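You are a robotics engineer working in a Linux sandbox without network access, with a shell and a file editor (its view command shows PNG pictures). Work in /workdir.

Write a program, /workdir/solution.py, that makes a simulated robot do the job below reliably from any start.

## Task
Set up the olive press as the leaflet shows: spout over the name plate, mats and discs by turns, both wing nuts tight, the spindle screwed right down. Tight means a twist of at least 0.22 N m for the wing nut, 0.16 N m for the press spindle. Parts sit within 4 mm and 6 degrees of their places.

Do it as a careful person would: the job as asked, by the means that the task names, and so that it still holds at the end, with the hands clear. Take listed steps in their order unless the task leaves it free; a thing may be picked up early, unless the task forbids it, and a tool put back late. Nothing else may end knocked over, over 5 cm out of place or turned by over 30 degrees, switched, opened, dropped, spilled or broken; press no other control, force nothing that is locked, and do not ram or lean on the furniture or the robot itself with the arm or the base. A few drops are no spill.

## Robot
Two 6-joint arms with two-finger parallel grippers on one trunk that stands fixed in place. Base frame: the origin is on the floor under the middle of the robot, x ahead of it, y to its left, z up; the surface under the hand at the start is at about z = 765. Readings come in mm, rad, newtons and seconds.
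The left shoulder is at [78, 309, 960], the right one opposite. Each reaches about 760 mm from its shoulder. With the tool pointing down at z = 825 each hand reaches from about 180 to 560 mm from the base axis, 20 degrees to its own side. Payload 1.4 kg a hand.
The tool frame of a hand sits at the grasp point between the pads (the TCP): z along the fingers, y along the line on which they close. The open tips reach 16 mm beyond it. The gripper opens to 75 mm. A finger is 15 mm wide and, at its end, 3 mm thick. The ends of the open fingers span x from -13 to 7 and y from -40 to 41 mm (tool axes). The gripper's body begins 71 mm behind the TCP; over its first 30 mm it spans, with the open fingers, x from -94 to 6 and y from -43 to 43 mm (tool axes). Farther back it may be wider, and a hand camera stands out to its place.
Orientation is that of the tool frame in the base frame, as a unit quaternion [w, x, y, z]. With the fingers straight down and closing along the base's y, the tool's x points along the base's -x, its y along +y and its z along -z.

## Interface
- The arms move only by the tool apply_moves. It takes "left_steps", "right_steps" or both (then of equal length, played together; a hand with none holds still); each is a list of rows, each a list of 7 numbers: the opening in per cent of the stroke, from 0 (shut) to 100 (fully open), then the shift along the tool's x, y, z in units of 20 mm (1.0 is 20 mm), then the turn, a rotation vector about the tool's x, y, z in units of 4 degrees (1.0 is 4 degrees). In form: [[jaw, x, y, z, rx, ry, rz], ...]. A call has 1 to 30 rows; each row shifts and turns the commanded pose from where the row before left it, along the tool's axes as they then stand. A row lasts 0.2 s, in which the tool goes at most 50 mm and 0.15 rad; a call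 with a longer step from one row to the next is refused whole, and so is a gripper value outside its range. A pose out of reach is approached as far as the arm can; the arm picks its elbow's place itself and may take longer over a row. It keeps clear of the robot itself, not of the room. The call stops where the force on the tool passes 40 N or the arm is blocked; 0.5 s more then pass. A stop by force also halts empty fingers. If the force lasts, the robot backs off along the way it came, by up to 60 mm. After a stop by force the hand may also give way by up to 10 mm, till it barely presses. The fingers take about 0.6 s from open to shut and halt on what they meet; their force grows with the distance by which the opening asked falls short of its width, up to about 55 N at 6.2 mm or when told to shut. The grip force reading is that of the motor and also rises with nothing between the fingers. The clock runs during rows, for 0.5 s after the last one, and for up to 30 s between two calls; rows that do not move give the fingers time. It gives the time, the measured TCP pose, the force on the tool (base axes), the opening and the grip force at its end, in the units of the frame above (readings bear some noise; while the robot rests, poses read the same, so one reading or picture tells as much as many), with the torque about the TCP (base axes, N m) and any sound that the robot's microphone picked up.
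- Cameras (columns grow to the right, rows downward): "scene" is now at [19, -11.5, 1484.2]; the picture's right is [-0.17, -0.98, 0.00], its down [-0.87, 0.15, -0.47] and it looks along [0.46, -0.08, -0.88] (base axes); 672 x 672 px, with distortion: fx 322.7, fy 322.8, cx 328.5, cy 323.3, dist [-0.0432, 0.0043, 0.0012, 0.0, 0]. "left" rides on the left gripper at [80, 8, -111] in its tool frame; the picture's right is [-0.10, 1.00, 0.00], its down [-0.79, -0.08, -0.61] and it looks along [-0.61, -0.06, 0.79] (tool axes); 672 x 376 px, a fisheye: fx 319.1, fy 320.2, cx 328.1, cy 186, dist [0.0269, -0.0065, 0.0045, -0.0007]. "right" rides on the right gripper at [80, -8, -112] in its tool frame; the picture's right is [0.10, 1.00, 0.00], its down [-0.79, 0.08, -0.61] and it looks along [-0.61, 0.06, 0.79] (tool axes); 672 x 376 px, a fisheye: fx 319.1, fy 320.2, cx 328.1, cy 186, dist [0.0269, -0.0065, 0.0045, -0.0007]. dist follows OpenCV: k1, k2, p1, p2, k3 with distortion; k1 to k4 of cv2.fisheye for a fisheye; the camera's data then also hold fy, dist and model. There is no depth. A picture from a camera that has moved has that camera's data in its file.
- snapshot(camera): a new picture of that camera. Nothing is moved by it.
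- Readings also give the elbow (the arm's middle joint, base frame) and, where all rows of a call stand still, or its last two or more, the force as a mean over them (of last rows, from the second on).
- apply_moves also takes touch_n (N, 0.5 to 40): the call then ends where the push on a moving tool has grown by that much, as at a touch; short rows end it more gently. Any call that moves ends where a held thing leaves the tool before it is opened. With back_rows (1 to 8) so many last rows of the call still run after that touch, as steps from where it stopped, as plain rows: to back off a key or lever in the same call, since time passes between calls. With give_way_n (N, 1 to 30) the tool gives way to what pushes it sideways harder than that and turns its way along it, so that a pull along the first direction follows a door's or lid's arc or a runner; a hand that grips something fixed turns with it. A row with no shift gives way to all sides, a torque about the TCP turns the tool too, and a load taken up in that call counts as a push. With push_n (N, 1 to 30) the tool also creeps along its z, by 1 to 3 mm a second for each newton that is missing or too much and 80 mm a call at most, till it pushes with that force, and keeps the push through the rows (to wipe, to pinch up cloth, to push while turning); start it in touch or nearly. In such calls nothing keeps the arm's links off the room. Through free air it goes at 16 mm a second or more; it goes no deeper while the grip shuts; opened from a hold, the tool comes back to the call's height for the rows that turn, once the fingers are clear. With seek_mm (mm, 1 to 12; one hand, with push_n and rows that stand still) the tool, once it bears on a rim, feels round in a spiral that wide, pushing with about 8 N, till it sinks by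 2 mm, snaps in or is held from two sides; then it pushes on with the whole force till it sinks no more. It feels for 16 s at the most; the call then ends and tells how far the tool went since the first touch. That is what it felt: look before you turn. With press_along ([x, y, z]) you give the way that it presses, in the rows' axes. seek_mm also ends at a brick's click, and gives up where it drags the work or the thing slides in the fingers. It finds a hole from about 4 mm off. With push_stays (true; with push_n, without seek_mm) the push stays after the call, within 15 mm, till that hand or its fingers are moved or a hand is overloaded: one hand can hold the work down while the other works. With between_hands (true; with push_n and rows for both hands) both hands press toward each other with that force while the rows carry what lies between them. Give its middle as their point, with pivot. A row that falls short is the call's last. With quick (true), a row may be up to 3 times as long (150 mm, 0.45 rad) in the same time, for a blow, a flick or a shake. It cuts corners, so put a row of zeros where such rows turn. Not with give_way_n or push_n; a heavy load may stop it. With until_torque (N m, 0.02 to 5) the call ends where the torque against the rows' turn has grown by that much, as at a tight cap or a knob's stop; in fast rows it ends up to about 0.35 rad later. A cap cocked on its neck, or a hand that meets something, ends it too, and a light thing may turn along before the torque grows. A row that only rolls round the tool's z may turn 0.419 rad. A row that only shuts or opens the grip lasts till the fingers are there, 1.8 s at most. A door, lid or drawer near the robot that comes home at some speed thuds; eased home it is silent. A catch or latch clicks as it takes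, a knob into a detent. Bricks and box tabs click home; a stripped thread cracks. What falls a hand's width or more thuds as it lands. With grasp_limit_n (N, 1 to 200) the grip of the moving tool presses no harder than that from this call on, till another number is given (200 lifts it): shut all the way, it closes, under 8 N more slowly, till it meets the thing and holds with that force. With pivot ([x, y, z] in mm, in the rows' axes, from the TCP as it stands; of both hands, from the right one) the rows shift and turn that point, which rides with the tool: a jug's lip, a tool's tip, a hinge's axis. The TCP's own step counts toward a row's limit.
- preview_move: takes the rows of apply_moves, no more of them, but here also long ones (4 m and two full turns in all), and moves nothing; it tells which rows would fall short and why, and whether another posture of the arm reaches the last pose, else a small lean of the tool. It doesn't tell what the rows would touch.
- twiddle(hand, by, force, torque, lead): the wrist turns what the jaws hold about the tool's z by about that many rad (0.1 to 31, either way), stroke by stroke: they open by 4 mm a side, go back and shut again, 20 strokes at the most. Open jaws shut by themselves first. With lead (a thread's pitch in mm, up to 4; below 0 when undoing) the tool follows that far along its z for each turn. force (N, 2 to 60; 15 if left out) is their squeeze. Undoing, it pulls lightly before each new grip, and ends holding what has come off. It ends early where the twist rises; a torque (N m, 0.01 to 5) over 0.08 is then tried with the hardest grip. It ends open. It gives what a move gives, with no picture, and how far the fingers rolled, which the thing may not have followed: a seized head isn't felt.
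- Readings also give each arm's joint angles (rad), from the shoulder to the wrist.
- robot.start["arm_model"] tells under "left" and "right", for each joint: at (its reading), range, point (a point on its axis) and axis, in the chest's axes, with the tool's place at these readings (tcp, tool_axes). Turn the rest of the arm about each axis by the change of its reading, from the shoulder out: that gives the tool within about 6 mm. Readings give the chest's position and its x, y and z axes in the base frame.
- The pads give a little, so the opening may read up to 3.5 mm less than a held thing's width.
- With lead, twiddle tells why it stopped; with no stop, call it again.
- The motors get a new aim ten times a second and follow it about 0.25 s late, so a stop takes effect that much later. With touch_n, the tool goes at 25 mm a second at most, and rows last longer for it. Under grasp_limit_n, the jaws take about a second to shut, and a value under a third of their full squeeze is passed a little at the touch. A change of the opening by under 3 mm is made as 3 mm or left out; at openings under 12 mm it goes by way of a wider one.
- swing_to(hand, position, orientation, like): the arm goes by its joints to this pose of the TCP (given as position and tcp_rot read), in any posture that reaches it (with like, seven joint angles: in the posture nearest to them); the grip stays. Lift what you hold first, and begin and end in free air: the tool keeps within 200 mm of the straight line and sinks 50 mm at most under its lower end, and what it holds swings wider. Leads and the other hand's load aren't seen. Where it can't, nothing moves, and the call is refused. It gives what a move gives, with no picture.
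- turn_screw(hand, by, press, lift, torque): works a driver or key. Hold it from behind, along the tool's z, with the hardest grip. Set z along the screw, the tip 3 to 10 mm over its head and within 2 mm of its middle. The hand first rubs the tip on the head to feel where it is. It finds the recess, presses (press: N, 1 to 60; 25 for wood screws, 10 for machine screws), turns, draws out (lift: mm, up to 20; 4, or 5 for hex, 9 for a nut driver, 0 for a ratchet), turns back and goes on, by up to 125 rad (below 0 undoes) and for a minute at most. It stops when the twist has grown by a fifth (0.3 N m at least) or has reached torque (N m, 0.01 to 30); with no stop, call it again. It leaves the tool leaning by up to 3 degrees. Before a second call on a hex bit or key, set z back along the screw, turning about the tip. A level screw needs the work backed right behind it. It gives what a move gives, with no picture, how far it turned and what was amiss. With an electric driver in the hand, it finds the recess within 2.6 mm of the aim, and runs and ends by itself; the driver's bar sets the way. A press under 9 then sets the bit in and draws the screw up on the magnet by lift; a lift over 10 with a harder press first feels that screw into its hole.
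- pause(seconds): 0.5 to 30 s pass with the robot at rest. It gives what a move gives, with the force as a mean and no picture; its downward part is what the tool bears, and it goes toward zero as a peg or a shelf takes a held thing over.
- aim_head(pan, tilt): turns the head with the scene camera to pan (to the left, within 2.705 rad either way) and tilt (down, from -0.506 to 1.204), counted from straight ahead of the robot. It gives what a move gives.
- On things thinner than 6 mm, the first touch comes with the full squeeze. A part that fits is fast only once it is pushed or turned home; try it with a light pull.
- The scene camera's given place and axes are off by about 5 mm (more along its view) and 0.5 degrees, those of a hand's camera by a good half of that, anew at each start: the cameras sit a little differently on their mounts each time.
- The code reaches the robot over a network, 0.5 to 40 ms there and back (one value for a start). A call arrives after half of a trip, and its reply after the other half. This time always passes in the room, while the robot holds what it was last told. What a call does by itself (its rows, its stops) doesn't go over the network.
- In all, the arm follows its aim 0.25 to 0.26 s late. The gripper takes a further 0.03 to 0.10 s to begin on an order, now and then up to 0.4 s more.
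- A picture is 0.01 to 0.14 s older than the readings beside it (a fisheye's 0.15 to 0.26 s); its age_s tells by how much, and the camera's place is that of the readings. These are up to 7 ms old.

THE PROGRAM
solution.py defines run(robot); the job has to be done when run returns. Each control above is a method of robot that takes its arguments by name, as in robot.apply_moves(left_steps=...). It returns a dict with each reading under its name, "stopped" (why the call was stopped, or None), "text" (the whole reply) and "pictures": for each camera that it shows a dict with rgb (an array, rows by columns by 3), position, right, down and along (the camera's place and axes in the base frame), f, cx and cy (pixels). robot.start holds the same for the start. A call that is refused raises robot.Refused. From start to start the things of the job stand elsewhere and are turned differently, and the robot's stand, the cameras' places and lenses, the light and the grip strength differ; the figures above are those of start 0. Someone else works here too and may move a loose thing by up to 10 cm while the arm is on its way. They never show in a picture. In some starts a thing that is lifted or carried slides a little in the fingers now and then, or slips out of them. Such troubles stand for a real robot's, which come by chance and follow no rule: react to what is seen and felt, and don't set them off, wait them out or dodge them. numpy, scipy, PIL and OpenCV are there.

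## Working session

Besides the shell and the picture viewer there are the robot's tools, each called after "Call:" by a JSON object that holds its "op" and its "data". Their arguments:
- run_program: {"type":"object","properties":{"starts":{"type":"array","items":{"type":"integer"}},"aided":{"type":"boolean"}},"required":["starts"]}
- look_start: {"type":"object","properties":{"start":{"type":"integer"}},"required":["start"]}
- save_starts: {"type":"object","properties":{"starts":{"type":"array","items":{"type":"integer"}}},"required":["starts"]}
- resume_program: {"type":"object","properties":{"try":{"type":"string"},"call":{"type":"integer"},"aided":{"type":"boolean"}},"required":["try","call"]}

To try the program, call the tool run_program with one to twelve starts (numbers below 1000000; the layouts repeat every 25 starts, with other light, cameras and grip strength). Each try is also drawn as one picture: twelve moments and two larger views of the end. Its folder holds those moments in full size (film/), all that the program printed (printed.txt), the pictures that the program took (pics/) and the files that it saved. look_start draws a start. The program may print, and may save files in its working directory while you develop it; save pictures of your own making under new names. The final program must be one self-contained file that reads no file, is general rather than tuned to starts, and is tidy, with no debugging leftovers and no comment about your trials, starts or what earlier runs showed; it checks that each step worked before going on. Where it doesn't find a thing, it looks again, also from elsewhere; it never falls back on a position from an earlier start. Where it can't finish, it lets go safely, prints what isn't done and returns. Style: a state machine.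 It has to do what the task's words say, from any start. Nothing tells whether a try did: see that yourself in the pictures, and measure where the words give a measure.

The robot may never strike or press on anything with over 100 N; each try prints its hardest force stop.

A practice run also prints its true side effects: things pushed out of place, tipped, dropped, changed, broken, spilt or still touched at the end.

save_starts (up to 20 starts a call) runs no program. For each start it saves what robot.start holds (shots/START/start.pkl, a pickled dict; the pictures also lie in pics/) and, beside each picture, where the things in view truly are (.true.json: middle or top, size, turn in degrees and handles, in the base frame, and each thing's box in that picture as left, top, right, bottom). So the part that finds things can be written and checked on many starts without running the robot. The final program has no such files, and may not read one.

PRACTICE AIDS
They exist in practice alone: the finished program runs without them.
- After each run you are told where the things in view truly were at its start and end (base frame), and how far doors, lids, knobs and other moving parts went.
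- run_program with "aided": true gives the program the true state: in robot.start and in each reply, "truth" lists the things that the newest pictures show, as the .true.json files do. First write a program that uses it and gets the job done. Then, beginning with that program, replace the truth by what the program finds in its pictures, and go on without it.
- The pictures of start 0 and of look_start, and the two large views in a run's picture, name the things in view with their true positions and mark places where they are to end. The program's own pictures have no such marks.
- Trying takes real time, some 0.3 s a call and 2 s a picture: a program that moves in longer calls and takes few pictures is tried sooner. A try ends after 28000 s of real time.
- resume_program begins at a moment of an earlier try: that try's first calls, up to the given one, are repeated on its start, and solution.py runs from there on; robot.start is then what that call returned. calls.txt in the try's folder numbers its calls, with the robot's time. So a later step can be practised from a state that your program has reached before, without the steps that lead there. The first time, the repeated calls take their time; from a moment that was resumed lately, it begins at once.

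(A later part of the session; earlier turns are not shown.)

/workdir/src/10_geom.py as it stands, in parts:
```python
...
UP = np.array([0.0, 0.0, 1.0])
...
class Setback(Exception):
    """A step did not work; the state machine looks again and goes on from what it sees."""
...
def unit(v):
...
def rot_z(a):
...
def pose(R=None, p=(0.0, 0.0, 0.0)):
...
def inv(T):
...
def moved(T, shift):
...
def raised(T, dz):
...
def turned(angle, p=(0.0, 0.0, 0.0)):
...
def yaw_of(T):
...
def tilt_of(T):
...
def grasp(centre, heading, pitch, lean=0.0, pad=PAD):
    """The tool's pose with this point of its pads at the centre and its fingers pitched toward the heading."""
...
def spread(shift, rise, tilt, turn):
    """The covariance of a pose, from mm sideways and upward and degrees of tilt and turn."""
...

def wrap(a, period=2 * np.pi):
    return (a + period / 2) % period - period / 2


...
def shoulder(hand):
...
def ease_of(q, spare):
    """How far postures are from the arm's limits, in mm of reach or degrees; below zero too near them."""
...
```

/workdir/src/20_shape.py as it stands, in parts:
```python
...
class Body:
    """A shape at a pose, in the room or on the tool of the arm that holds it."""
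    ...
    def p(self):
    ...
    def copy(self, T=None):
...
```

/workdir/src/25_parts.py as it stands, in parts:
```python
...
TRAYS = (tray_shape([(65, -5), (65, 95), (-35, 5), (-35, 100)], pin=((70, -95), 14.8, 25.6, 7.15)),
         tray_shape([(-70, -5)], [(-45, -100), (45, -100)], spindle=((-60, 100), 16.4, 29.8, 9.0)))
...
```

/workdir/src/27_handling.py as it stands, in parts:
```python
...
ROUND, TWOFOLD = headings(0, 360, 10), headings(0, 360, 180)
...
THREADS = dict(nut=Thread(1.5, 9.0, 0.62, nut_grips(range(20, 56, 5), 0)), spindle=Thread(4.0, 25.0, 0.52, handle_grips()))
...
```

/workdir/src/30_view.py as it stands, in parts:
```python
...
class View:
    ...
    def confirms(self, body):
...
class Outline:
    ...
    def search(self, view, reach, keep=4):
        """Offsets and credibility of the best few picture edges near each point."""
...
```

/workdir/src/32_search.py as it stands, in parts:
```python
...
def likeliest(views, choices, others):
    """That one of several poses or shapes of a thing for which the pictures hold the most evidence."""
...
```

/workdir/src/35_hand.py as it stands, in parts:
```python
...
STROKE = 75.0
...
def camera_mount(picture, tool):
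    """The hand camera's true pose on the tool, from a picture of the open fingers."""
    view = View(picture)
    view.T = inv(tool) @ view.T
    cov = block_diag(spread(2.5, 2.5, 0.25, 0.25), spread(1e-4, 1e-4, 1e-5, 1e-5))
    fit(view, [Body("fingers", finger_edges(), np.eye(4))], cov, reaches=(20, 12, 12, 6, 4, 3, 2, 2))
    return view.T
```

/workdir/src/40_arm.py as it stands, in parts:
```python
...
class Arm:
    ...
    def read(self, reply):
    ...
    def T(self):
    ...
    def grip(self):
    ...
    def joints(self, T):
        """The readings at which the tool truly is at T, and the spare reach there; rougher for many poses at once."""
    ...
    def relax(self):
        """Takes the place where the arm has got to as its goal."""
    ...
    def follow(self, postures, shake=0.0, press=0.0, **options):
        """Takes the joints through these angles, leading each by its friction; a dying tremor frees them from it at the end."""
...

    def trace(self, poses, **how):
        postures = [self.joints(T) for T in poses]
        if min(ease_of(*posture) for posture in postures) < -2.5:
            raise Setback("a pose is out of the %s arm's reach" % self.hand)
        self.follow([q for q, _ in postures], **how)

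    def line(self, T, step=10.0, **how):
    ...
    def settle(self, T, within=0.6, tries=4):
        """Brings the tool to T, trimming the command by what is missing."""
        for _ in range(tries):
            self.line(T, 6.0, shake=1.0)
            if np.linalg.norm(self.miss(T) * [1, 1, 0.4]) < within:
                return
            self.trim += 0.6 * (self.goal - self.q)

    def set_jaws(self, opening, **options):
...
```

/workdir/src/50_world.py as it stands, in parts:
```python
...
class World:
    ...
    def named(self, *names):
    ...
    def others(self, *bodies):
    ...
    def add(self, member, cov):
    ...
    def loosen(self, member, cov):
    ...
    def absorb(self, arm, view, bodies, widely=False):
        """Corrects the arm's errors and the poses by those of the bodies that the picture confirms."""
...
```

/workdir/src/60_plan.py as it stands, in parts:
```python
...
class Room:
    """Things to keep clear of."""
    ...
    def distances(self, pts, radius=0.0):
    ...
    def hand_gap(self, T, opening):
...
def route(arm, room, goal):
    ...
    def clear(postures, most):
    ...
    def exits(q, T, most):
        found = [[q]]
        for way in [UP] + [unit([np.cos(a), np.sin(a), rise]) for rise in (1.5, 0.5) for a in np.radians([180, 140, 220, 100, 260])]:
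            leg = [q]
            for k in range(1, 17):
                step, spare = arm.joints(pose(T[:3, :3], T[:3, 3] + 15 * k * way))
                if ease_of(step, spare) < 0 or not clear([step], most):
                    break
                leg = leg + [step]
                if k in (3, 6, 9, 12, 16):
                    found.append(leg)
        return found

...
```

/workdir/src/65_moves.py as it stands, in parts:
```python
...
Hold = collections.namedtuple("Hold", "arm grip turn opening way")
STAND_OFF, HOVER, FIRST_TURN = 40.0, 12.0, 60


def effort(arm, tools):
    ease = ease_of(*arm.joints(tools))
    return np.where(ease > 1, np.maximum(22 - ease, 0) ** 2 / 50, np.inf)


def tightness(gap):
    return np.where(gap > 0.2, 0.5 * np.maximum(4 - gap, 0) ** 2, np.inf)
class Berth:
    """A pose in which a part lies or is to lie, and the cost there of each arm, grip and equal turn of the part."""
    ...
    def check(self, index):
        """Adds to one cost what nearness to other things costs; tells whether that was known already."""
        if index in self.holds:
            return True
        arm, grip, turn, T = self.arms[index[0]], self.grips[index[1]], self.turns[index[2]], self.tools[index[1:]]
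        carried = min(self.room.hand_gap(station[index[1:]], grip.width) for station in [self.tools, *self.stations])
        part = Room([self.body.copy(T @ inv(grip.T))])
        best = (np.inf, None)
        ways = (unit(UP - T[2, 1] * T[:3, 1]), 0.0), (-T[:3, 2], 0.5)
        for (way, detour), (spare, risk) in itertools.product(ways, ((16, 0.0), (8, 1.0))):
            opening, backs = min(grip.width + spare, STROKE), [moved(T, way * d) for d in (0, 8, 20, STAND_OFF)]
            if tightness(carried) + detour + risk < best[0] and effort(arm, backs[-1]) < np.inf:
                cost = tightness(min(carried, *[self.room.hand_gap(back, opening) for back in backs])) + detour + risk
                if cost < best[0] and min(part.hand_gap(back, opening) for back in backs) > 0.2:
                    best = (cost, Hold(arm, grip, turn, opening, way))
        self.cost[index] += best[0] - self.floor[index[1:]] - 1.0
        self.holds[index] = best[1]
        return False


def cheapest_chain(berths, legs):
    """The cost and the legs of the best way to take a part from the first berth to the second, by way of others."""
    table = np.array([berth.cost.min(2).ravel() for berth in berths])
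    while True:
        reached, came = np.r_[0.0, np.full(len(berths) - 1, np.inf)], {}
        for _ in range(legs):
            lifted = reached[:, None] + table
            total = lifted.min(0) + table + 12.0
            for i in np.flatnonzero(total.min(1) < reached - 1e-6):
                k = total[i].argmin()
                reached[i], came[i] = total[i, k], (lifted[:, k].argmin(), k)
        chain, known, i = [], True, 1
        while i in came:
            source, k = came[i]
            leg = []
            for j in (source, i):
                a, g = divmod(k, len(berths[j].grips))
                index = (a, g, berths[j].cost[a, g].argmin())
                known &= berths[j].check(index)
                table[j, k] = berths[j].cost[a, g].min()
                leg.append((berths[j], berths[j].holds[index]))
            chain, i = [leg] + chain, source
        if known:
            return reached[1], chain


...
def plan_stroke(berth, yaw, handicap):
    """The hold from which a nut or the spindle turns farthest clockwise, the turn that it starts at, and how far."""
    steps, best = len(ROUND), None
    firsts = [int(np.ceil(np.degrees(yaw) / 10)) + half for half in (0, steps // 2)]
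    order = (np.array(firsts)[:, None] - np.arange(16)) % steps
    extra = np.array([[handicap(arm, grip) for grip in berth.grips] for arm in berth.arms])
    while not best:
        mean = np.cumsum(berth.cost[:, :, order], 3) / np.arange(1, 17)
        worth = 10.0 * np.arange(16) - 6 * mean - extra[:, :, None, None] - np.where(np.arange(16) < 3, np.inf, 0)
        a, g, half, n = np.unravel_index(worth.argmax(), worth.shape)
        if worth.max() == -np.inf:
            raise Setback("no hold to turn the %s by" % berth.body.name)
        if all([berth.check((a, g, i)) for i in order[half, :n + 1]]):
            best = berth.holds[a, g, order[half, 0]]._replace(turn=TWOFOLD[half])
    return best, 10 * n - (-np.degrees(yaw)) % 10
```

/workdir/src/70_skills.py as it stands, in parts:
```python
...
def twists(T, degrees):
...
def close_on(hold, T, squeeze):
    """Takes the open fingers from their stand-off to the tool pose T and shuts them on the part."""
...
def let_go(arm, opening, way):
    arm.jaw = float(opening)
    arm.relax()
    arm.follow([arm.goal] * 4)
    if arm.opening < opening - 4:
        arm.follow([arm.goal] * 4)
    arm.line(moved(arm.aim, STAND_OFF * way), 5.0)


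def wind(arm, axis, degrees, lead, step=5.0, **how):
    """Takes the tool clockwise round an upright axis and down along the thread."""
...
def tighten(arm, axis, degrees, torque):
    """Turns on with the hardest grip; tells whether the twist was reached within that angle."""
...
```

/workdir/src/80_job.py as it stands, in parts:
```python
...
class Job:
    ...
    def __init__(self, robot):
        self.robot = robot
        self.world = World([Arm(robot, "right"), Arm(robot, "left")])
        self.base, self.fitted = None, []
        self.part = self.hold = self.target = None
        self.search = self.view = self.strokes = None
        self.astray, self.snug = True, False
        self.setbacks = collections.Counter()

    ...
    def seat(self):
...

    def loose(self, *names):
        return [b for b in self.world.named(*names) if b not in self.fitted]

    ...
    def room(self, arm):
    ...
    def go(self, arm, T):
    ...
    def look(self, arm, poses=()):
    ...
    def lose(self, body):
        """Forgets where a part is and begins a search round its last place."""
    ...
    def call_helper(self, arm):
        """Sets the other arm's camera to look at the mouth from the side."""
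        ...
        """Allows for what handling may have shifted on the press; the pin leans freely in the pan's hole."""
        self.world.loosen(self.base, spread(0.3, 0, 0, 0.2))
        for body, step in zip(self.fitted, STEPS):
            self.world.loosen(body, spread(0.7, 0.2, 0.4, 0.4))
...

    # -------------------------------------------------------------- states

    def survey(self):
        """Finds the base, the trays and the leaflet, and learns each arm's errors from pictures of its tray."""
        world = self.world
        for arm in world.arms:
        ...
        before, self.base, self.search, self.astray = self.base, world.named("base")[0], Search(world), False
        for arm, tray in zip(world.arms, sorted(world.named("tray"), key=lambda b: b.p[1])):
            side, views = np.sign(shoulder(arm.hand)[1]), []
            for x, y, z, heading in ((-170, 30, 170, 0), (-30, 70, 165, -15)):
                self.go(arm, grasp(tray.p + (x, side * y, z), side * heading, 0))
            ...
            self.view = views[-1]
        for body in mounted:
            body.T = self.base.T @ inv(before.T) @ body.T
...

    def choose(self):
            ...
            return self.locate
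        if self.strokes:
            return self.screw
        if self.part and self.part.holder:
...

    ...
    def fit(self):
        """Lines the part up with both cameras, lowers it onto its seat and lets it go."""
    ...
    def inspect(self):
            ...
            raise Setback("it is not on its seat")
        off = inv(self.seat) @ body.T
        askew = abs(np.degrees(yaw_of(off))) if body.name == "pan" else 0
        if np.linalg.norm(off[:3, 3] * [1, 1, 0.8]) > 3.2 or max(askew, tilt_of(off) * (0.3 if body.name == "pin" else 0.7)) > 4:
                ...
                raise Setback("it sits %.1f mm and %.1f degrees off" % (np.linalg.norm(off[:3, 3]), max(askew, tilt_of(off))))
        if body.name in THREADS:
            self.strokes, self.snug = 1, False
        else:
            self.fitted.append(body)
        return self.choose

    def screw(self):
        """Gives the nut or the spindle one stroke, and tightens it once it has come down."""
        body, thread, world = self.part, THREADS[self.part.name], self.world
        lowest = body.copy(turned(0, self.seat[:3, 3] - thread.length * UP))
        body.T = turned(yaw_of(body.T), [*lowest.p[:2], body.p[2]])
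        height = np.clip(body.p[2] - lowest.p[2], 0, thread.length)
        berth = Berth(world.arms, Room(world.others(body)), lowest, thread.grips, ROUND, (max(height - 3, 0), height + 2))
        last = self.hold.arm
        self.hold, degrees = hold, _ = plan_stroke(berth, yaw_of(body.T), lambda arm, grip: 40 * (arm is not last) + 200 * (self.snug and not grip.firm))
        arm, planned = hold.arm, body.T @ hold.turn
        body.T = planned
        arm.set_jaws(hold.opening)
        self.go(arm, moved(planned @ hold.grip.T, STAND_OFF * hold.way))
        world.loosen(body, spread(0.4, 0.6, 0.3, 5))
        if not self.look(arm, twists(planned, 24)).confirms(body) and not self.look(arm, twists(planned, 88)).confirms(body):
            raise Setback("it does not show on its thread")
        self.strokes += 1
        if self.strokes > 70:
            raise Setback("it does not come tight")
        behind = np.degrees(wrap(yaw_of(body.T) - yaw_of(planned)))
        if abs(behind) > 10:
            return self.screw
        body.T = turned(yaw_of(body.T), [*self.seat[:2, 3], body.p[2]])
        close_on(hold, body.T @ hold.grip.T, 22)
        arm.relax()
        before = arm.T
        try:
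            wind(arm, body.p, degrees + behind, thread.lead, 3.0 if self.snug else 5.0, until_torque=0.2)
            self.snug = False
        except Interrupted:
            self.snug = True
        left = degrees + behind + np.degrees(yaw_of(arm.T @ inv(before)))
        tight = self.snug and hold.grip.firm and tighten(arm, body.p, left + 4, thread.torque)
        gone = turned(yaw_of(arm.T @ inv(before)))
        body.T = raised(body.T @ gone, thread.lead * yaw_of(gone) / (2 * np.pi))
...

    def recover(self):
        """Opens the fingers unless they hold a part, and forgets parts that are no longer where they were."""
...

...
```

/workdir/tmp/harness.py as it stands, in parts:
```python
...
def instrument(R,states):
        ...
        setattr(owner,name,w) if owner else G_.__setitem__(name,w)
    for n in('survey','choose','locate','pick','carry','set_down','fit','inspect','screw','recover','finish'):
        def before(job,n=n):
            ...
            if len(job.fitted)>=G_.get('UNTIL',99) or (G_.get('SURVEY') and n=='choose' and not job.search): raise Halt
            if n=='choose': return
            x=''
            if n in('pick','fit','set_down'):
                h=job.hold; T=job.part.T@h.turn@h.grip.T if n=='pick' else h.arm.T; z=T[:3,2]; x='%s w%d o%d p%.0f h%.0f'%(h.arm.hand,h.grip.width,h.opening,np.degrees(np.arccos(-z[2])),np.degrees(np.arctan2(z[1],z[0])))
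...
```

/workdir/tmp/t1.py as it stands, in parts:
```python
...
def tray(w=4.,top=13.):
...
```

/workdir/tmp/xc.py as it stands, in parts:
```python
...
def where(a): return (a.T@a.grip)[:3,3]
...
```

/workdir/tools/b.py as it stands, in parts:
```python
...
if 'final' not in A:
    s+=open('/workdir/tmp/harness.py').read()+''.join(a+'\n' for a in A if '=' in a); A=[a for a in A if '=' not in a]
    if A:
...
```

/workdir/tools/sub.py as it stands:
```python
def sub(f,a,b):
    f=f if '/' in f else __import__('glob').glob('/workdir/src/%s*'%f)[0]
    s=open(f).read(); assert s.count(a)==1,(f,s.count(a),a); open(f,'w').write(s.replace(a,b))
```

```bash
cd /workdir && cat src/55_find.py src/32_search.py
```

```text
# ------------------------------------------------------------------ finding things

LOOSE, SOCKETED = spread(6, 8, 10, 8), spread(1, 0.2, 1.5, 8)


def find_furniture(view):
    """The base, the trays and the leaflet in the head camera's picture, with their joint covariance."""
    maps, found = EdgeMaps(view), []
    for name, stances, count in (("base", headings(-90, 91, 6), 1), ("tray", headings(-135, 45, 4), 2),
                                 ("leaflet", headings(-45, 46, 3), 1)):
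        pattern = Body(name, SHAPES[name], np.eye(4))
        tries = [pattern.copy(T) for T in maps.candidates(pattern, stances, tiles((200, -550), (790, 550), 300), 300, 9)]
        shares = {b: fit_one(view, b, spread(8, 6, 0.5, 3), found[:1], (6, 4, 3, 2))[0] for b in tries}
        for body in sorted(tries, key=lambda b: -shares[b]):
            same = [b for b in found if b.name == name]
            if shares[body] > 0.42 and len(same) < count and all(np.linalg.norm(body.p - b.p) > 230 for b in same):
                found.append(body)
        if name != "leaflet" and sum(b.name == name for b in found) < count:
            return None
    for body in found:
        body.T = turned(yaw_of(body.T), [*body.p[:2], TABLE])
    cov = block_diag(spread(5, 7, 0.5, 0.5), *[spread(25, 0.05, 0.02, 4)] * len(found))
    return found, fit(view, found, cov, reaches=(6, 4, 3, 2))[2][6:, 6:] + block_diag(*[spread(1, 0.01, 0.01, 0.3)] * len(found))


class Search:
    """The pictures taken in search of missing parts."""

    def __init__(self, world, lost=()):
        self.world, self.lost, self.views, self.eyes, self.maps, self.leads = world, lost, [], [], {}, {}
        middles = np.array([b.p[:2] for b in world.named("tray", "base")])
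        self.bounds = middles.min(0) - (210, 250), middles.max(0) + (170, 250)
        self.ground = np.array(tiles(*self.bounds, 25))
        self.need = 0.1 + sum(np.exp(-np.sum((self.ground - b.p)[:, :2] ** 2, 1) / 140 ** 2) for b in lost or world.named("tray"))

    def covered(self, view):
        return view.shows(view.project(self.ground)) * np.clip(2.2 - np.linalg.norm(self.ground - view.T[:3, 3], axis=1) / 240, 0, 1)

    def add(self, view):
        self.need *= 1 - 0.6 * self.covered(view)
        self.eyes.append(view.T[:3, 3])
        felt = np.vstack([view.tints(tray) for tray in self.world.named("tray")])
        if len(felt) > 10:
            view.felt = np.median(felt, 0)
            self.views.append(view)

    def overlooks(self, sample_view):
        """Arms and tool poses over and between the trays, those first that show the most ground still to be searched."""
        middles = np.array([b.p[:2] for b in self.world.named("tray")])
        view, found = copy.copy(sample_view), []
        for arm, spot, heading, pitch in itertools.product(
                self.world.arms, tiles(middles.min(0) - (230, 120), middles.max(0) + (70, 120), 50), (-30, 0, 30), (0, 20)):
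            T = grasp(spot + 165 * UP, heading, pitch)
            view.T = T @ arm.mount
            if ease_of(*joints_for(arm.hand, T)) > 15 and all(np.linalg.norm(view.T[:3, 3] - eye) > 70 for eye in self.eyes):
                found.append((self.covered(view) @ self.need, arm, T))
        return [(arm, T) for _, arm, T in sorted(found, key=lambda f: -f[0])]

    def leads_in(self, view, name):
        """Poses in which the view may show such a part, each with the evidence that it needs and its covariance."""
        if (view, name) not in self.leads:
            if view not in self.maps:
                self.maps[view] = EdgeMaps(view)
            base = self.world.named("base")[0]
            centres = [c + (FELT + 3) * UP for c in tiles(*self.bounds, 130)] + list(apply(base.T, [(0, y, BASE_TOP) for y in (-50, 50)]))
            centres = [c for c in centres if np.linalg.norm(c - view.T[:3, 3]) < 450
                       and view.shows(view.project(np.array(tiles(c[:2] - 65, c[:2] + 65, 30)))).mean() > 0.15]
            pattern = Body(name, SHAPES[name], np.eye(4))
            self.leads[view, name] = [(T, rest.evidence, LOOSE) for rest in PARTS[name].rests for T in self.maps[view].candidates(
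                pattern, headings(0, rest.period, rest.step, rest.T), centres, 130, 6, lambda b: self.colour_share(b, [view]) > 0.2)]
            self.leads[view, name] += [(b.T, PARTS[name].rests[0].evidence, LOOSE) for b in self.lost if b.name == name]
            for tray in self.world.named("tray"):
                if name in tray.shape.sockets:
                    foot = apply(tray.T, tray.shape.sockets[name])
                    stances = [pattern.copy(moved(T, foot)) for T in headings(0, PARTS[name].rests[0].period, 10)]
                    self.leads[view, name].append((likeliest([view], stances, self.world.bodies).T, 2.5, SOCKETED))
        return self.leads[view, name]

    def colour_share(self, body, views):
        tint = np.array(PARTS[body.name].tint)
        tints = np.vstack([view.tints(body, self.world.bodies) - view.felt for view in views])
        return np.sum(np.linalg.norm((tints - tint[:2]) / tint[2:], axis=1) < 1) / (len(tints) + 5)

    def weigh(self, body, first, cov):
        """Fits a lead in all views near it; gives the evidence for it and its covariance."""
        others = self.world.bodies
        views = sorted((v for v in self.views if v is first or np.linalg.norm(body.p - v.T[:3, 3]) < 520),
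                       key=lambda v: (v is not first) * np.linalg.norm(body.p - v.T[:3, 3]))
        for view in views:
            trial = body.copy()
            share, amount, after = fit_one(view, trial, cov + spread(0.5, 0.2, 0.3, 0.3), others, (8, 5, 3, 2))
            if share > 0.25 and amount > 8:
                body.T, cov = trial.T, after
            elif view is first:
                return 0.0, cov
        share, amount = np.array([fit_one(v, body.copy(), spread(0.7, 0.7, 1, 1), others, (2,))[:2] for v in views]).T
        colour = self.colour_share(body, views)
        return (share - 0.3) @ amount * min(colour + 0.2, 0.7) * (share @ amount > 0.4 * (amount.sum() + 3) and colour > 0.25), cov

    def find(self, name, count):
        """Adds up to so many parts of this kind to the world."""
        found = []
        for view in self.views if count else ():
            for T, needed, cov in self.leads_in(view, name):
                body = Body(name, SHAPES[name], T)
                evidence, cov = self.weigh(body, view, cov)
                found.append((evidence / needed, cov, body))
        for evidence, cov, body in sorted(found, key=lambda f: -f[0]):
            room = Room(self.world.bodies)
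            if count and evidence > 1 and np.mean(room.distances(body.core) < -1) < 0.12 and room.load_gap(body.shape, body.T) < 9:
                alike = dict(pan=headings(0, 360, 5), beam=[tipped(0, a, 10) for a in range(0, 360, 15)]).get(name, [UPRIGHT])
                body.T = likeliest(self.views, [body.copy(body.T @ T) for T in alike], self.world.bodies).T
                self.world.add(body, cov + spread(0.7, 0.3, 1, 2))
                count -= 1


# ------------------------------------------------------------------ searching a picture

HINTS = np.array([ANY, GREEN, RED, YELLOW, LIGHT], float)
DIRECTIONS, CELLS = 16, 56


class EdgeMaps:
    """For each colour hint and direction, how well each pixel's neighbourhood shows such an edge."""

    def __init__(self, view):
        self.view = view
        gain = 170.0 / (view.colour[..., :1] + 50.0)
        gx, gy = (cv2.Sobel(view.colour, -1, *axis, scale=0.25) * gain for axis in ((1, 0), (0, 1)))
        whole = np.sum(gx * gx + gy * gy, 2) + 1e-3
        self.maps = np.zeros((len(HINTS), DIRECTIONS, *whole.shape), np.uint8)
        disc = cv2.getStructuringElement(cv2.MORPH_ELLIPSE, (5, 5))
        for k in range(DIRECTIONS):
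            step = gx * np.float32(np.cos(2 * np.pi * k / DIRECTIONS)) + gy * np.float32(np.sin(2 * np.pi * k / DIRECTIONS))
            power = np.sum(step * step, 2)
            square = (power / whole) ** 3
            for i, hint in enumerate(HINTS):
                s = (1.3 * np.maximum(step @ hint.astype(np.float32), 0)) ** 2 if hint.any() else power
                near = cv2.dilate((square * 250 * s / (s + 22.0 ** 2)).astype(np.uint8), disc)
                self.maps[i, k] = (cv2.blur(near, (3, 3)) + 1) * view.free

    def best_shift(self, body, span):
        """The score and the pose of the body's best match within a square about its place."""
        o = Outline(self.view, [body], whole=True)
        total = np.cumsum(o.weight)
        chosen = np.searchsorted(total, (np.arange(48) + 0.5) / 48 * total[-1])
        hint = np.argmax(np.all(o.hint[chosen, None] == HINTS, 2), 1)
        way = np.round(np.arctan2(*o.normal[chosen].T[::-1]) * DIRECTIONS / (2 * np.pi)).astype(int) % DIRECTIONS
        knots, cells = np.linspace(-0.5, 0.5, 4), np.linspace(-0.5, 0.5, CELLS)
        blend = (np.vander(cells, 4) @ np.linalg.inv(np.vander(knots))).astype(np.float32)
        shifts = span * np.stack(np.meshgrid(knots, knots, [0.0], indexing="ij"), -1)[:, :, 0]
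        uv = self.view.project(o.points[chosen, None, None] + shifts).astype(np.float32) + 0.5
        height, width = self.view.free.shape
        u, v = (np.clip(blend @ uv[..., i] @ blend.T, 0, n - 1).astype(np.int32) for i, n in enumerate((width, height)))
        hits = self.maps.take(v * width + u + ((hint * DIRECTIONS + way) * height * width).astype(np.int32)[:, None, None])
        score = hits.sum(0, np.int32) / (250.0 * (0.7 * np.maximum(np.count_nonzero(hits, 0), 24) + 0.3 * 48))
        i, j = np.unravel_index(score.argmax(), score.shape)
        return score[i, j], pose(p=(span * cells[i], span * cells[j], 0)) @ body.T

    def candidates(self, body, stances, centres, span, most, plausible=lambda body: True):
        """The best few poses of a body in any of these stances near any of these places."""
        found = [self.best_shift(body.copy(pose(p=centre) @ stance), span) for centre in centres for stance in stances]
        kept = []
        for score, T in sorted(found, key=lambda f: -f[0])[:60]:
            crowd = sum(np.linalg.norm(T[:3, 3] - other[:3, 3]) < 25 for other in kept)
            if score > 0.3 and len(kept) < most and crowd < 2 and plausible(body.copy(T)):
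                kept.append(T)
        return kept


def tiles(lo, hi, span):
    xs, ys = ((a + b) / 2 + span * (np.arange(n) - (n - 1) / 2) for a, b in zip(lo, hi) for n in [int((b - a) / span) + 1])
    return [np.array([x, y, TABLE]) for x in xs for y in ys]


def likeliest(views, choices, others):
    """That one of several poses or shapes of a thing for which the pictures hold the most evidence."""
    def evidence(body):
        fits = [fit_one(view, body.copy(), spread(1, 1, 1, 2), others, (5, 2)) for view in views
                if np.linalg.norm(body.p - view.T[:3, 3]) < 520]
        return sum((share - 0.25) * amount for share, amount, _ in fits)
    return max(choices, key=evidence)
```

```bash
cd /workdir && cat src/30_view.py; sed -n '/^class Body/,$p' src/20_shape.py
```

```text
# ------------------------------------------------------------------ pictures

OPPONENT = np.array([[0.35, 0.45, 0.2], [1.1, -1.1, 0.0], [0.45, 0.45, -0.9]], np.float32)
CONFIRMED = 0.33


class View:
    """One picture with its lens and the camera's pose."""

    def __init__(self, picture):
        self.rgb = np.asarray(picture["rgb"], np.float32)
        self.colour = cv2.GaussianBlur(self.rgb, (0, 0), 0.6) @ OPPONENT.T
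        self.focal = np.array([picture["f"], picture.get("fy", picture["f"])], float)
        self.centre = np.array([picture["cx"], picture["cy"]], float)
        self.dist = np.r_[picture.get("dist", []), np.zeros(5)]
        self.fisheye = picture.get("model") == "fisheye"
        axes = np.column_stack([picture["right"], picture["down"], picture["along"]])
        self.T = pose(rot(rotvec(axes)), picture["position"])
        self.seen, self.felt = {}, None
        rows, columns = np.indices(self.rgb.shape[:2])
        self.free = (np.hypot(columns - self.centre[0], rows - self.centre[1]) < 1.09 * self.focal[0]).astype(np.uint8)
        self.free[:2] = self.free[-2:] = self.free[:, :2] = self.free[:, -2:] = 0

    def cover(self, corners):
        """Leaves out the part of the picture that a convex thing hides."""
        if np.all(apply(inv(self.T), corners)[:, 2] < 0):
            return
        outline = cv2.convexHull(self.project(corners).round().astype(np.int32))
        cv2.fillConvexPoly(self.free, outline, 0)
        cv2.polylines(self.free, [outline], True, 0, 6)

    def pixels(self, c):
        """Pixels of points given in the camera's frame."""
        k = self.dist
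        if self.fisheye:
            r = np.hypot(c[..., 0], c[..., 1]) + 1e-9
            a = np.minimum(np.arctan2(r, c[..., 2]), 1.6)
            s = a * a
            xy = c[..., :2] * (a * (1 + s * (k[0] + s * (k[1] + s * (k[2] + s * k[3])))) / r)[..., None]
        else:
            xy = np.clip(c[..., :2] / np.maximum(c[..., 2:], 1e-3), -3, 3)
            x, y, s = xy[..., 0], xy[..., 1], np.sum(xy * xy, -1)
            skew = np.stack([2 * k[2] * x * y + k[3] * (s + 2 * x * x), k[2] * (s + 2 * y * y) + 2 * k[3] * x * y], -1)
            xy = xy * (1 + s * (k[0] + s * (k[1] + s * k[4])))[..., None] + skew
        return xy * self.focal + self.centre

    def project(self, pts):
        return self.pixels((pts - self.T[:3, 3]) @ self.T[:3, :3])

    def shows(self, uv):
        return sample(self.free, uv, cv2.INTER_NEAREST) > 0

    def unhidden(self, pts, bodies):
        eye, clear = self.T[:3, 3], np.ones(len(pts), bool)
        sight = unit(pts - eye)
        for body in bodies:
            back = inv(body.T)
            to_middle = apply(body.T, body.shape.sphere[0]) - eye
            near = clear & (to_middle @ to_middle - (sight @ to_middle) ** 2 < body.shape.sphere[1] ** 2)
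            if near.any():
                clear[near] = ~body.shape.hides(apply(back, eye), apply(back, pts[near]), -0.35)
        return clear

    def confirms(self, body):
        return self.seen.get(body, (0, 0))[0] > CONFIRMED

    def refutes(self, body, least):
        share, amount = self.seen.get(body, (0, 0))
        return share < 0.22 and amount > least

    def tints(self, body, others=()):
        """The logarithms of red over green and green over blue at points of the body."""
        uv = self.project(body.core[self.unhidden(body.core, others)])
        return -np.diff(np.log(sample(self.rgb, uv[self.shows(uv)]) + 12), axis=1)


def sample(image, uv, how=cv2.INTER_LINEAR):
    flat = np.asarray(uv, np.float32).reshape(-1, 2)
    padded = np.zeros((len(flat) // 1024 + 1, 1024, 2), np.float32)
    padded.reshape(-1, 2)[:len(flat)] = flat
    values = cv2.remap(image, padded, None, how, borderMode=cv2.BORDER_CONSTANT)
    return values.reshape(-1, *image.shape[2:])[:len(flat)].reshape(*np.shape(uv)[:-1], *image.shape[2:])


class Outline:
    """The edge points of some bodies that a view should show."""

    def __init__(self, view, bodies, others=(), whole=False):
        eye = view.T[:3, 3]
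        rows = []
        for i, body in enumerate(bodies):
            r = body.shape.seen_from(apply(inv(body.T), eye))
            R = body.T[:3, :3].T
            rows.append(np.c_[r[:, :3] @ R + body.p, r[:, 3:6] @ R, r[:, 6:9] @ R, r[:, 9:], np.full(len(r), i)])
        rows = np.vstack(rows)
        rows = rows[whole | view.shows(view.project(rows[:, :3]))]
        rows = rows[view.unhidden(rows[:, :3], [*bodies, *others])]
        self.points, self.hint = rows[:, :3], rows[:, 9:12]
        self.curve, self.owner = rows[:, 13].astype(int), rows[:, 14].astype(int)
        self.uv = view.project(self.points)
        run = (view.project(self.points + 0.1 * rows[:, 3:6]) - self.uv) * 10
        self.run = unit(run)
        self.normal = self.run[:, ::-1] * [1, -1]
        outward = np.sum((view.project(self.points + 0.3 * rows[:, 6:9]) - self.uv) * self.normal, 1)
        self.normal[outward < 0] *= -1
        self.weight = rows[:, 12] * np.minimum(np.linalg.norm(run, axis=1) / 5.0, 1.0)
        self.slope = np.stack([np.sum((view.project(self.points + 0.05 * e) - self.uv) * self.normal, 1) * 20
                               for e in np.eye(3)], 1)

    def motion(self, centre):
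        """How each point moves across its edge, in pixels, for a shift and a turn about the centre."""
        return np.c_[self.slope, np.cross(self.points - centre, self.slope)]

    def steps(self, view, reach):
        """The strength of the colour step across each edge point, at each pixel out to reach."""
        across = np.arange(-reach - 1, reach + 2)[None, :, None, None] * self.normal[:, None, None]
        uv = self.uv[:, None, None] + across + np.array([-2.0, -0.7, 0.7, 2.0])[:, None] * self.run[:, None, None]
        colour = sample(view.colour, uv).mean(2)
        step = (colour[:, 2:] - colour[:, :-2]) * (170.0 / (colour[:, 1:-1, :1] + 50.0))
        hinted = np.sum(step * self.hint[:, None], 2)
        strength = np.where(self.hint.any(1)[:, None], np.maximum(hinted, 0) * 1.3, np.linalg.norm(step, axis=2))
        free = view.shows(uv[:, :, 1])
        return strength, free[:, 2:] & free[:, :-2]

    def search(self, view, reach, keep=4):
        """Offsets and credibility of the best few picture edges near each point."""
        s, free = self.steps(view, reach + 1)
        mid, before, after = s[:, 1:-1], s[:, :-2], s[:, 2:]
        peak = np.where((mid > before) & (mid >= after) & free[:, :-2] & free[:, 2:], mid, 0.0)
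        offset = np.arange(-reach, reach + 1) + np.clip(0.5 * (after - before) / (2 * mid - before - after + 1e-6), -1, 1)
        best = np.argsort(-peak, 1)[:, :keep]
        peak = np.take_along_axis(peak, best, 1)
        credit = peak ** 2 / (peak ** 2 + 14.0 ** 2) * np.sqrt(peak / (peak[:, :1] + 1e-6))
        return np.take_along_axis(offset, best, 1), credit


def snap(view, body, cov, others):
    """Of many poses drawn from the body's covariance, the one that best matches the picture's edges."""
    o = Outline(view, [body], others)
    root = np.linalg.cholesky(cov)
    J = o.motion(body.p) @ root
    reach = int(min(3.5 * np.linalg.norm(J, axis=1).max(), 40)) + 3
    s, free = o.steps(view, reach)
    ridges = free * (s >= np.roll(s, 1, 1)) * (s >= np.roll(s, -1, 1)) * s ** 2 / (s ** 2 + 24.0 ** 2)
    random, best = np.random.default_rng(0), np.zeros((20, 6))
    for scale, blur in ((1.3, 1.6), (0.35, 1.2), (0.12, 0.9)):
        credit = cv2.GaussianBlur(ridges, (7, 1), blur) * blur * 2.5 * o.weight[:, None]
        draws = np.vstack([best, np.tile(best, (100, 1)) + scale * random.normal(size=(2000, 6))])
        cells = np.clip(np.round(draws @ J.T).astype(int) + reach, 0, 2 * reach)
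        best = draws[np.argsort(0.2 * np.sum(draws ** 2, 1) - credit[np.arange(len(J)), cells].sum(1))[:20]]
    return nudged(body.T, root @ best[0])


def fit(view, bodies, cov, others=(), reaches=(10, 4, 2), means=None):
    """Moves the camera and the bodies, within their joint covariance, onto the picture's edges.

    Gives each body's share of edge found, the weight of its edge in view, and the new covariance.
    """
    movers = [view, *bodies]
    means = means or [m.T for m in movers]
    prior = np.linalg.inv(cov)
    for reach in reaches:
        o = Outline(view, bodies, others)
        offsets, credit = o.search(view, reach)
        J = np.zeros((len(o.uv), len(cov)))
        J[:, :6] = -o.motion(view.T[:3, 3])
        for i, body in enumerate(bodies):
            J[o.owner == i, 6 * i + 6:6 * i + 12] = o.motion(body.p)[o.owner == i]
        gone = np.concatenate([difference(m.T, T) for m, T in zip(movers, means)])
        x = np.zeros(len(cov))
        for width in np.geomspace(max(reach / 2.0, 0.9), max(reach / 6.0, 0.7), 8):
            miss = offsets - (J @ x)[:, None]
            match = credit * np.exp(-0.5 * (miss / width) ** 2)
            match *= (o.weight / (match.sum(1) + 0.25) / (1.5 * width) ** 2)[:, None]
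            H = (J.T * match.sum(1)) @ J + prior
            x = np.linalg.solve(H, J.T @ np.sum(match * offsets, 1) - prior @ gone)
        for i, m in enumerate(movers):
            m.T = nudged(m.T, x[6 * i:6 * i + 6])
    found = np.max(credit * np.exp(-0.5 * (offsets - (J @ x)[:, None]) ** 2), 1, initial=0.0)
    amount = np.bincount(o.owner, o.weight, len(bodies))
    return np.bincount(o.owner, o.weight * found, len(bodies)) / (amount + 1.0), amount, np.linalg.inv(H)


def fit_one(view, body, cov, others=(), reaches=(10, 4, 2)):
    """Fits one body with the camera held still."""
    share, amount, cov = fit(view, [body], block_diag(spread(1e-4, 1e-4, 1e-5, 1e-5), cov), others, reaches)
    return share[0], amount[0], cov[6:, 6:]
class Body:
    """A shape at a pose, in the room or on the tool of the arm that holds it."""

    def __init__(self, name, shape, T):
        self.name, self.shape, self.local, self.holder = name, shape, np.array(T, float), None

    @property
    def T(self):
        return self.holder.T @ self.local if self.holder else self.local

    @T.setter
    def T(self, T):
        self.local = inv(self.holder.T) @ T if self.holder else T

    @property
    def p(self):
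        return self.T[:3, 3]

    @property
    def core(self):
        return apply(self.T, self.shape.core)

    def shift(self, x):
        self.local = nudged(self.local, x)

    def copy(self, T=None):
        return Body(self.name, self.shape, self.T if T is None else T)
```

```bash
cd /workdir && cat > tmp/e1.py <<'EOF'
exec(open('tools/sub.py').read())
sub('40','''            self.trim += 0.6 * (self.goal - self.q)''','''            self.trim += 0.35 * (self.goal - self.q)''')
sub('40','''    def trace(self, poses, **how):
        postures = [self.joints(T) for T in poses]
        if min(ease_of(*posture) for posture in postures) < -2.5:
            raise Setback("a pose is out of the %s arm's reach" % self.hand)
        self.follow([q for q, _ in postures], **how)
''','''    def reaches(self, T):
        return ease_of(*self.joints(T)) > -2.5

    def trace(self, poses, **how):
        if not all(map(self.reaches, poses)):
            raise Setback("a pose is out of the %s arm's reach" % self.hand)
        self.follow([self.joints(T)[0] for T in poses], **how)
''')
sub('70','''    arm.line(moved(arm.aim, STAND_OFF * way), 5.0)
''','''    arm.trace(list(itertools.takewhile(arm.reaches, [moved(arm.aim, d * way) for d in np.linspace(0, STAND_OFF, 9)])))
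''')
sub('60','''                if ease_of(step, spare) < 0 or not clear([step], most):''','''                if ease_of(step, spare) < -2.5 * (k < 4) or not clear([step], most):''')
sub('65','''    """The hold from which a nut or the spindle turns farthest clockwise, the turn that it starts at, and how far."""
    steps, best = len(ROUND), None
''','''    """The holds at both ends of the longest clockwise stroke for a nut or the spindle, and its angle."""
    steps = len(ROUND)
''')
sub('65','''    while not best:
        mean''','''    while True:
        mean''')
sub('65','''            best = berth.holds[a, g, order[half, 0]]._replace(turn=TWOFOLD[half])
    return best, 10 * n - (-np.degrees(yaw)) % 10''','''            first, last = (berth.holds[a, g, order[half, i]] for i in (0, n))
            return first._replace(turn=TWOFOLD[half]), last, 10 * n - (-np.degrees(yaw)) % 10''')
sub('65','''    return np.where(ease > 1, np.maximum(22 - ease, 0) ** 2 / 50, np.inf)''','''    return np.where(ease > 1, np.maximum(24 - ease, 0) ** 2 / 45, np.inf)''')
sub('10','''def wrap(a''','''FIXED = spread(1e-4, 1e-4, 1e-5, 1e-5)


def wrap(a''')
sub('30','block_diag(spread(1e-4, 1e-4, 1e-5, 1e-5), cov)','block_diag(FIXED, cov)')
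sub('35','''    cov = block_diag(spread(2.5, 2.5, 0.25, 0.25), spread(1e-4, 1e-4, 1e-5, 1e-5))''','''    cov = block_diag(spread(2.5, 2.5, 0.25, 0.25), FIXED)''')
sub('55','np.mean(room.distances(body.core) < -1) < 0.12','np.mean(room.distances(body.core) < 0) < 0.25')
s=open('src/80_job.py').read()
a=s.index('        for arm, tray in zip(world.arms, sorted'); b=s.index('        for body in mounted:')
s=s[:a]+'''        for arm, tray in zip(world.arms, sorted(world.named("tray"), key=lambda b: b.p[1])):
            self.study(arm, tray)
'''+s[b:]
s=s.replace('''    # -------------------------------------------------------------- states
''','''    def study(self, arm, tray):
        """Learns the arm's errors, and which tray this is, from two pictures that also serve the search."""
        side, views = np.sign(shoulder(arm.hand)[1]), []
        for x, y, z, heading in ((-170, 30, 170, 0), (-30, 70, 165, -15)):
            self.go(arm, grasp(tray.p + (x, side * y, z), side * heading, 0))
            views.append(self.world.look(arm))
        best = likeliest(views, [Body("tray", shape, tray.T @ turn) for shape in TRAYS for turn in TWOFOLD], [])
        tray.shape, tray.T, self.view = best.shape, best.T, views[1]
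        self.world.absorb(arm, views[1], [tray])
        fit(views[0], [tray.copy()], block_diag(spread(2, 2, 0.5, 0.5), FIXED))
        for view in views:
            self.search.add(view)

    # -------------------------------------------------------------- states
''')
s=s.replace('''        """Finds the base, the trays and the leaflet, and learns each arm's errors from pictures of its tray."""''','''        """Finds the base, the trays and the leaflet, and has each arm study its tray."""''')
a=s.index('        off = inv(self.seat) @ body.T\n'); b=s.index('    def recover(self):')
s=s[:a]+'''        if body.name in THREADS:
            self.strokes, self.snug = 1, False
            return self.choose
        off = inv(self.seat) @ body.T
        shift = np.linalg.norm(off[:3, 3] * [1, 1, 0.8])
        turn = max(abs(np.degrees(yaw_of(off))) * (body.name == "pan"), tilt_of(off) * (0.3 if body.name == "pin" else 0.7))
        if shift > 3.2 or turn > 4:
            raise Setback("it sits %.1f mm and %.1f degrees off" % (shift, turn))
        self.fitted.append(body)
        return self.choose

    def reach(self):
        """Chooses the next stroke for the nut or the spindle, and checks from there how it stands on its thread."""
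        body, thread, world = self.part, THREADS[self.part.name], self.world
        body.T = turned(yaw_of(body.T), [*self.seat[:2, 3], body.p[2]])
        berth = Berth(world.arms, Room(world.others(body)), body.copy(turned(0, self.seat[:3, 3] - thread.length * UP)),
                      thread.grips, ROUND, (max(self.unscrewed - 3, 0), max(self.unscrewed, 0) + 2))
        busy = self.hold.arm
        self.hold, self.release, self.sweep = plan_stroke(
            berth, yaw_of(body.T), lambda arm, grip: 40 * (arm is not busy) + 200 * (self.snug and not grip.firm))
        arm = self.hold.arm
        body.T = planned = body.T @ self.hold.turn
        arm.set_jaws(self.hold.opening)
        self.go(arm, moved(planned @ self.hold.grip.T, STAND_OFF * self.hold.way))
        world.loosen(body, spread(0.4, 0.6, 0.3, 5))
        if not any(self.look(arm, twists(planned, degrees)).confirms(body) for degrees in (24, 88)):
            world.loosen(body, spread(1, 2, 1, 5))
            if not self.look(self.call_helper(arm), twists(planned, 88)).confirms(body):
                self.strokes = 0
                self.lose(body)
                raise Setback("it does not show on its thread")
        self.strokes += 1
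        if self.strokes > 70:
            raise Setback("it does not come tight")
        behind = np.degrees(wrap(yaw_of(body.T) - yaw_of(planned)))
        self.sweep += behind
        return self.screw if abs(behind) < 10 else self.reach

    def screw(self):
        """Gives the nut or the spindle one stroke, and tightens it once it has come down."""
        body, thread, arm = self.part, THREADS[self.part.name], self.hold.arm
        body.T = turned(yaw_of(body.T), [*self.seat[:2, 3], body.p[2]])
        close_on(self.hold, body.T @ self.hold.grip.T, 22)
        arm.relax()
        before, self.snug = arm.T, True
        with contextlib.suppress(Interrupted):
            wind(arm, body.p, self.sweep, thread.lead, until_torque=0.2)
            self.snug = False
        rest = self.sweep + np.degrees(yaw_of(arm.T @ inv(before)))
        tight = self.snug and self.hold.grip.firm and tighten(arm, body.p, rest + 4, thread.torque)
        gone = yaw_of(arm.T @ inv(before))
        body.T = raised(body.T @ turned(gone), thread.lead * gone / (2 * np.pi))
        ending = self.release if rest < self.sweep / 2 else self.hold
        let_go(arm, ending.opening, ending.way)
        if tight and self.unscrewed > 3:
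            raise Setback("it is tight %.0f mm before it is down" % self.unscrewed)
        if tight:
            self.strokes = 0
            self.fitted.append(body)
        return self.choose

'''+s[b:]
s=s.replace('''        self.part = self.hold = self.target = None
        self.search = self.view = self.strokes = None
        self.astray, self.snug = True, False
''','''        self.part = self.hold = self.release = self.target = self.search = self.view = None
        self.astray, self.snug, self.strokes, self.sweep = True, False, 0, 0.0
''')
s=s.replace('''        if self.strokes:
            return self.screw''','''        if self.strokes:
            return self.reach''')
s=s.replace('''    def loose(self, *names):''','''    @property
    def unscrewed(self):
        """How far the nut or the spindle has still to go down."""
        return self.part.p[2] - self.seat[2, 3] + THREADS[self.part.name].length

    def loose(self, *names):''')
open('src/80_job.py','w').write(s)
EOF
python tmp/e1.py && grep -n "way" src/65_moves.py src/70_skills.py src/80_job.py | cut -c1-170
```

```text
src/65_moves.py:5:Hold = collections.namedtuple("Hold", "arm grip turn opening way")
src/65_moves.py:42:        ways = (unit(UP - T[2, 1] * T[:3, 1]), 0.0), (-T[:3, 2], 0.5)
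src/65_moves.py:43:        for (way, detour), (spare, risk) in itertools.product(ways, ((16, 0.0), (8, 1.0))):
src/65_moves.py:44:            opening, backs = min(grip.width + spare, STROKE), [moved(T, way * d) for d in (0, 8, 20, STAND_OFF)]
src/65_moves.py:48:                    best = (cost, Hold(arm, grip, turn, opening, way))
src/65_moves.py:55:    """The cost and the legs of the best way to take a part from the first berth to the second, by way of others."""
src/65_moves.py:97:    """The cost of bringing a part to its seat, or without one to a free spot, and the legs of the way."""
src/70_skills.py:12:    arm.settle(moved(T, 18 * hold.way), within=1.2, tries=2)
src/70_skills.py:17:        raise Setback("something is in the fingers' way")
src/70_skills.py:29:def let_go(arm, opening, way):
src/70_skills.py:35:    arm.trace(list(itertools.takewhile(arm.reaches, [moved(arm.aim, d * way) for d in np.linspace(0, STAND_OFF, 9)])))
src/80_job.py:205:        self.go(arm, moved(planned, STAND_OFF * hold.way))
src/80_job.py:240:        let_go(arm, self.hold.opening, self.hold.way)
src/80_job.py:260:                let_go(arm, self.hold.opening, rot_z(yaw_of(arm.T @ inv(seated))) @ self.hold.way)
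src/80_job.py:301:        self.go(arm, moved(planned @ self.hold.grip.T, STAND_OFF * self.hold.way))
src/80_job.py:331:        let_go(arm, ending.opening, ending.way)
```

```bash
cd /workdir && cat > tmp/e2.py <<'EOF'
exec(open('tools/sub.py').read())
sub('65','''Hold = collections.namedtuple("Hold", "arm grip turn opening way")
STAND_OFF, HOVER, FIRST_TURN = 40.0, 12.0, 60
''','''STAND_OFF, HOVER, FIRST_TURN = 40.0, 12.0, 60


class Hold(collections.namedtuple("Hold", "arm grip turn opening way")):
    """How a part is taken, and the way, in the tool's axes, by which the open fingers leave it."""

    def back(self, T, distance=STAND_OFF):
        return T @ pose(p=distance * self.way)
''')
sub('65','''        ways = (unit(UP - T[2, 1] * T[:3, 1]), 0.0), (-T[:3, 2], 0.5)
''','''        ways = (unit(T[2, :3] * [1, 0, 1]), 0.0), (-UP, 0.5)
''')
sub('65','''            opening, backs = min(grip.width + spare, STROKE), [moved(T, way * d) for d in (0, 8, 20, STAND_OFF)]
''','''            hold = Hold(arm, grip, turn, min(grip.width + spare, STROKE), way)
            backs = [hold.back(T, d) for d in (0, 8, 20, STAND_OFF)]
''')
sub('65','''self.room.hand_gap(back, opening) for back in backs''','''self.room.hand_gap(back, hold.opening) for back in backs''')
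sub('65','''min(part.hand_gap(back, opening) for back in backs) > 0.2:
                    best = (cost, Hold(arm, grip, turn, opening, way))''','''min(part.hand_gap(back, hold.opening) for back in backs) > 0.2:
                    best = (cost, hold)''')
sub('70','moved(T, 18 * hold.way)','hold.back(T, 18)')
sub('70','''def let_go(arm, opening, way):
    arm.jaw = float(opening)
    arm.relax()
    arm.follow([arm.goal] * 4)
    if arm.opening < opening - 4:
        arm.follow([arm.goal] * 4)
    arm.trace(list(itertools.takewhile(arm.reaches, [moved(arm.aim, d * way) for d in np.linspace(0, STAND_OFF, 9)])))
''','''def let_go(hold):
    arm = hold.arm
    arm.jaw = float(hold.opening)
    arm.relax()
    arm.follow([arm.goal] * 4)
    if arm.opening < hold.opening - 4:
        arm.follow([arm.goal] * 4)
    arm.trace(list(itertools.takewhile(arm.reaches, [hold.back(arm.aim, d) for d in np.arange(5, STAND_OFF + 1, 5)])))
''')
sub('80','moved(planned, STAND_OFF * hold.way)','hold.back(planned)')
sub('80','let_go(arm, self.hold.opening, self.hold.way)','let_go(self.hold)')
sub('80','let_go(arm, self.hold.opening, rot_z(yaw_of(arm.T @ inv(seated))) @ self.hold.way)','let_go(self.hold)')
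sub('80','moved(planned @ self.hold.grip.T, STAND_OFF * self.hold.way)','self.hold.back(planned @ self.hold.grip.T)')
sub('80','''        ending = self.release if rest < self.sweep / 2 else self.hold
        let_go(arm, ending.opening, ending.way)
''','''        let_go(self.release if rest < self.sweep / 2 else self.hold)
''')
h=open('tmp/harness.py').read()
h=h.replace("'inspect','screw',","'inspect','reach','screw',").replace("if n=='choose': return","if n in('choose','reach'): return").replace("if n in('pick','fit','set_down'):","if n in('pick','fit','set_down','screw'):")
open('tmp/harness.py','w').write(h)
EOF
python tmp/e2.py && python tools/b.py 021 580 && tail -3 runs/021*/calls.txt
```

```text
/workdir/runs/021_start10/ (580, 'choose')
578 1369.5 s apply_moves
579 1370.8 s apply_moves
580 1372.9 s apply_moves
```

Call:
{"op": "resume_program", "data": {"try": "021_start10", "call": 580, "aided": true}}

```text
start 10: the program ran to its end; ended at 2660 s after 487 calls; force stops 0; side effects: none; picture: runs/023_start10/film.png
truly, at the start (base frame, mm): olive press base middle [511.0, -60.0, 846.0], turned -90.0 degrees; oil pan middle [336.0, 235.0, 783.0], turned -24.0 degrees; centre pin middle [327.0, 129.0, 809.0], turned -94.0 degrees; steel disc middle [517.0, 122.0, 787.0], turned -94.0 degrees; filled olive mat middle [417.0, 128.0, 791.0], turned -94.0 degrees; steel disc middle [434.0, 227.0, 787.0], turned -94.0 degrees; filled olive mat middle [529.0, 221.0, 791.0], turned -94.0 degrees; filled olive mat middle [426.0, -238.0, 791.0], turned -91.0 degrees; cross beam middle [340.0, -330.0, 791.0], turned -81.0 degrees; pressing block middle [529.0, -357.0, 786.0], turned -91.0 degrees; wing nut middle [415.0, -316.0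, 784.0], turned -21.0 degrees; wing nut middle [419.0, -397.0, 784.0], turned -126.0 degrees; press spindle middle [531.0, -250.0, 803.0], turned -81.0 degrees; press part tray middle [430.0, -308.0, 780.0], turned -91.0 degrees; press part tray middle [427.0, 193.0, 778.0], turned -94.0 degrees; wire napkin holder middle [630.0, 545.0, 811.0], turned 166.0 degrees
truly, at the end (base frame, mm): olive press base middle [511.0, -60.0, 846.0], turned -90.0 degrees; oil pan middle [497.0, -61.0, 807.0], turned -88.0 degrees; steel disc middle [512.0, -60.0, 844.0], turned -126.0 degrees; filled olive mat middle [512.0, -61.0, 835.0], turned -64.0 degrees; steel disc middle [512.0, -60.0, 826.0], turned -134.0 degrees; filled olive mat middle [512.0, -61.0, 853.0], turned -164.0 degrees; filled olive mat middle [512.0, -60.0, 817.0], turned -92.0 degrees; cross beam middle [511.0, -59.0, 907.0], turned 90.0 degrees; pressing block middle [511.0, -60.0, 873.0], turned -41.0 degrees; wing nut middle [511.0, 15.0, 928.0], turned 18.0 degrees; wing nut middle [511.0, -135.0, 936.0], turned -168.0 degrees; press spindle middle [531.0, -250.0, 803.0], turned -81.0 degrees; press part tray middle [430.0, -308.0, 780.0], turned -91.0 degrees; press part tray middle [427.0, 193.0, 778.0], turned -94.0 degrees; wire napkin holder middle [630.0, 545.0, 811.0], turned 166.0 degrees; white napkin middle [630.0, 545.0, 778.0], its own corners [[723.0, 600.0, 777.0], [717.0, 602.0, 778.0], [718.0, 597.0, 779.0], [718.0, 595.0, 780.0]], 27% lying open
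```

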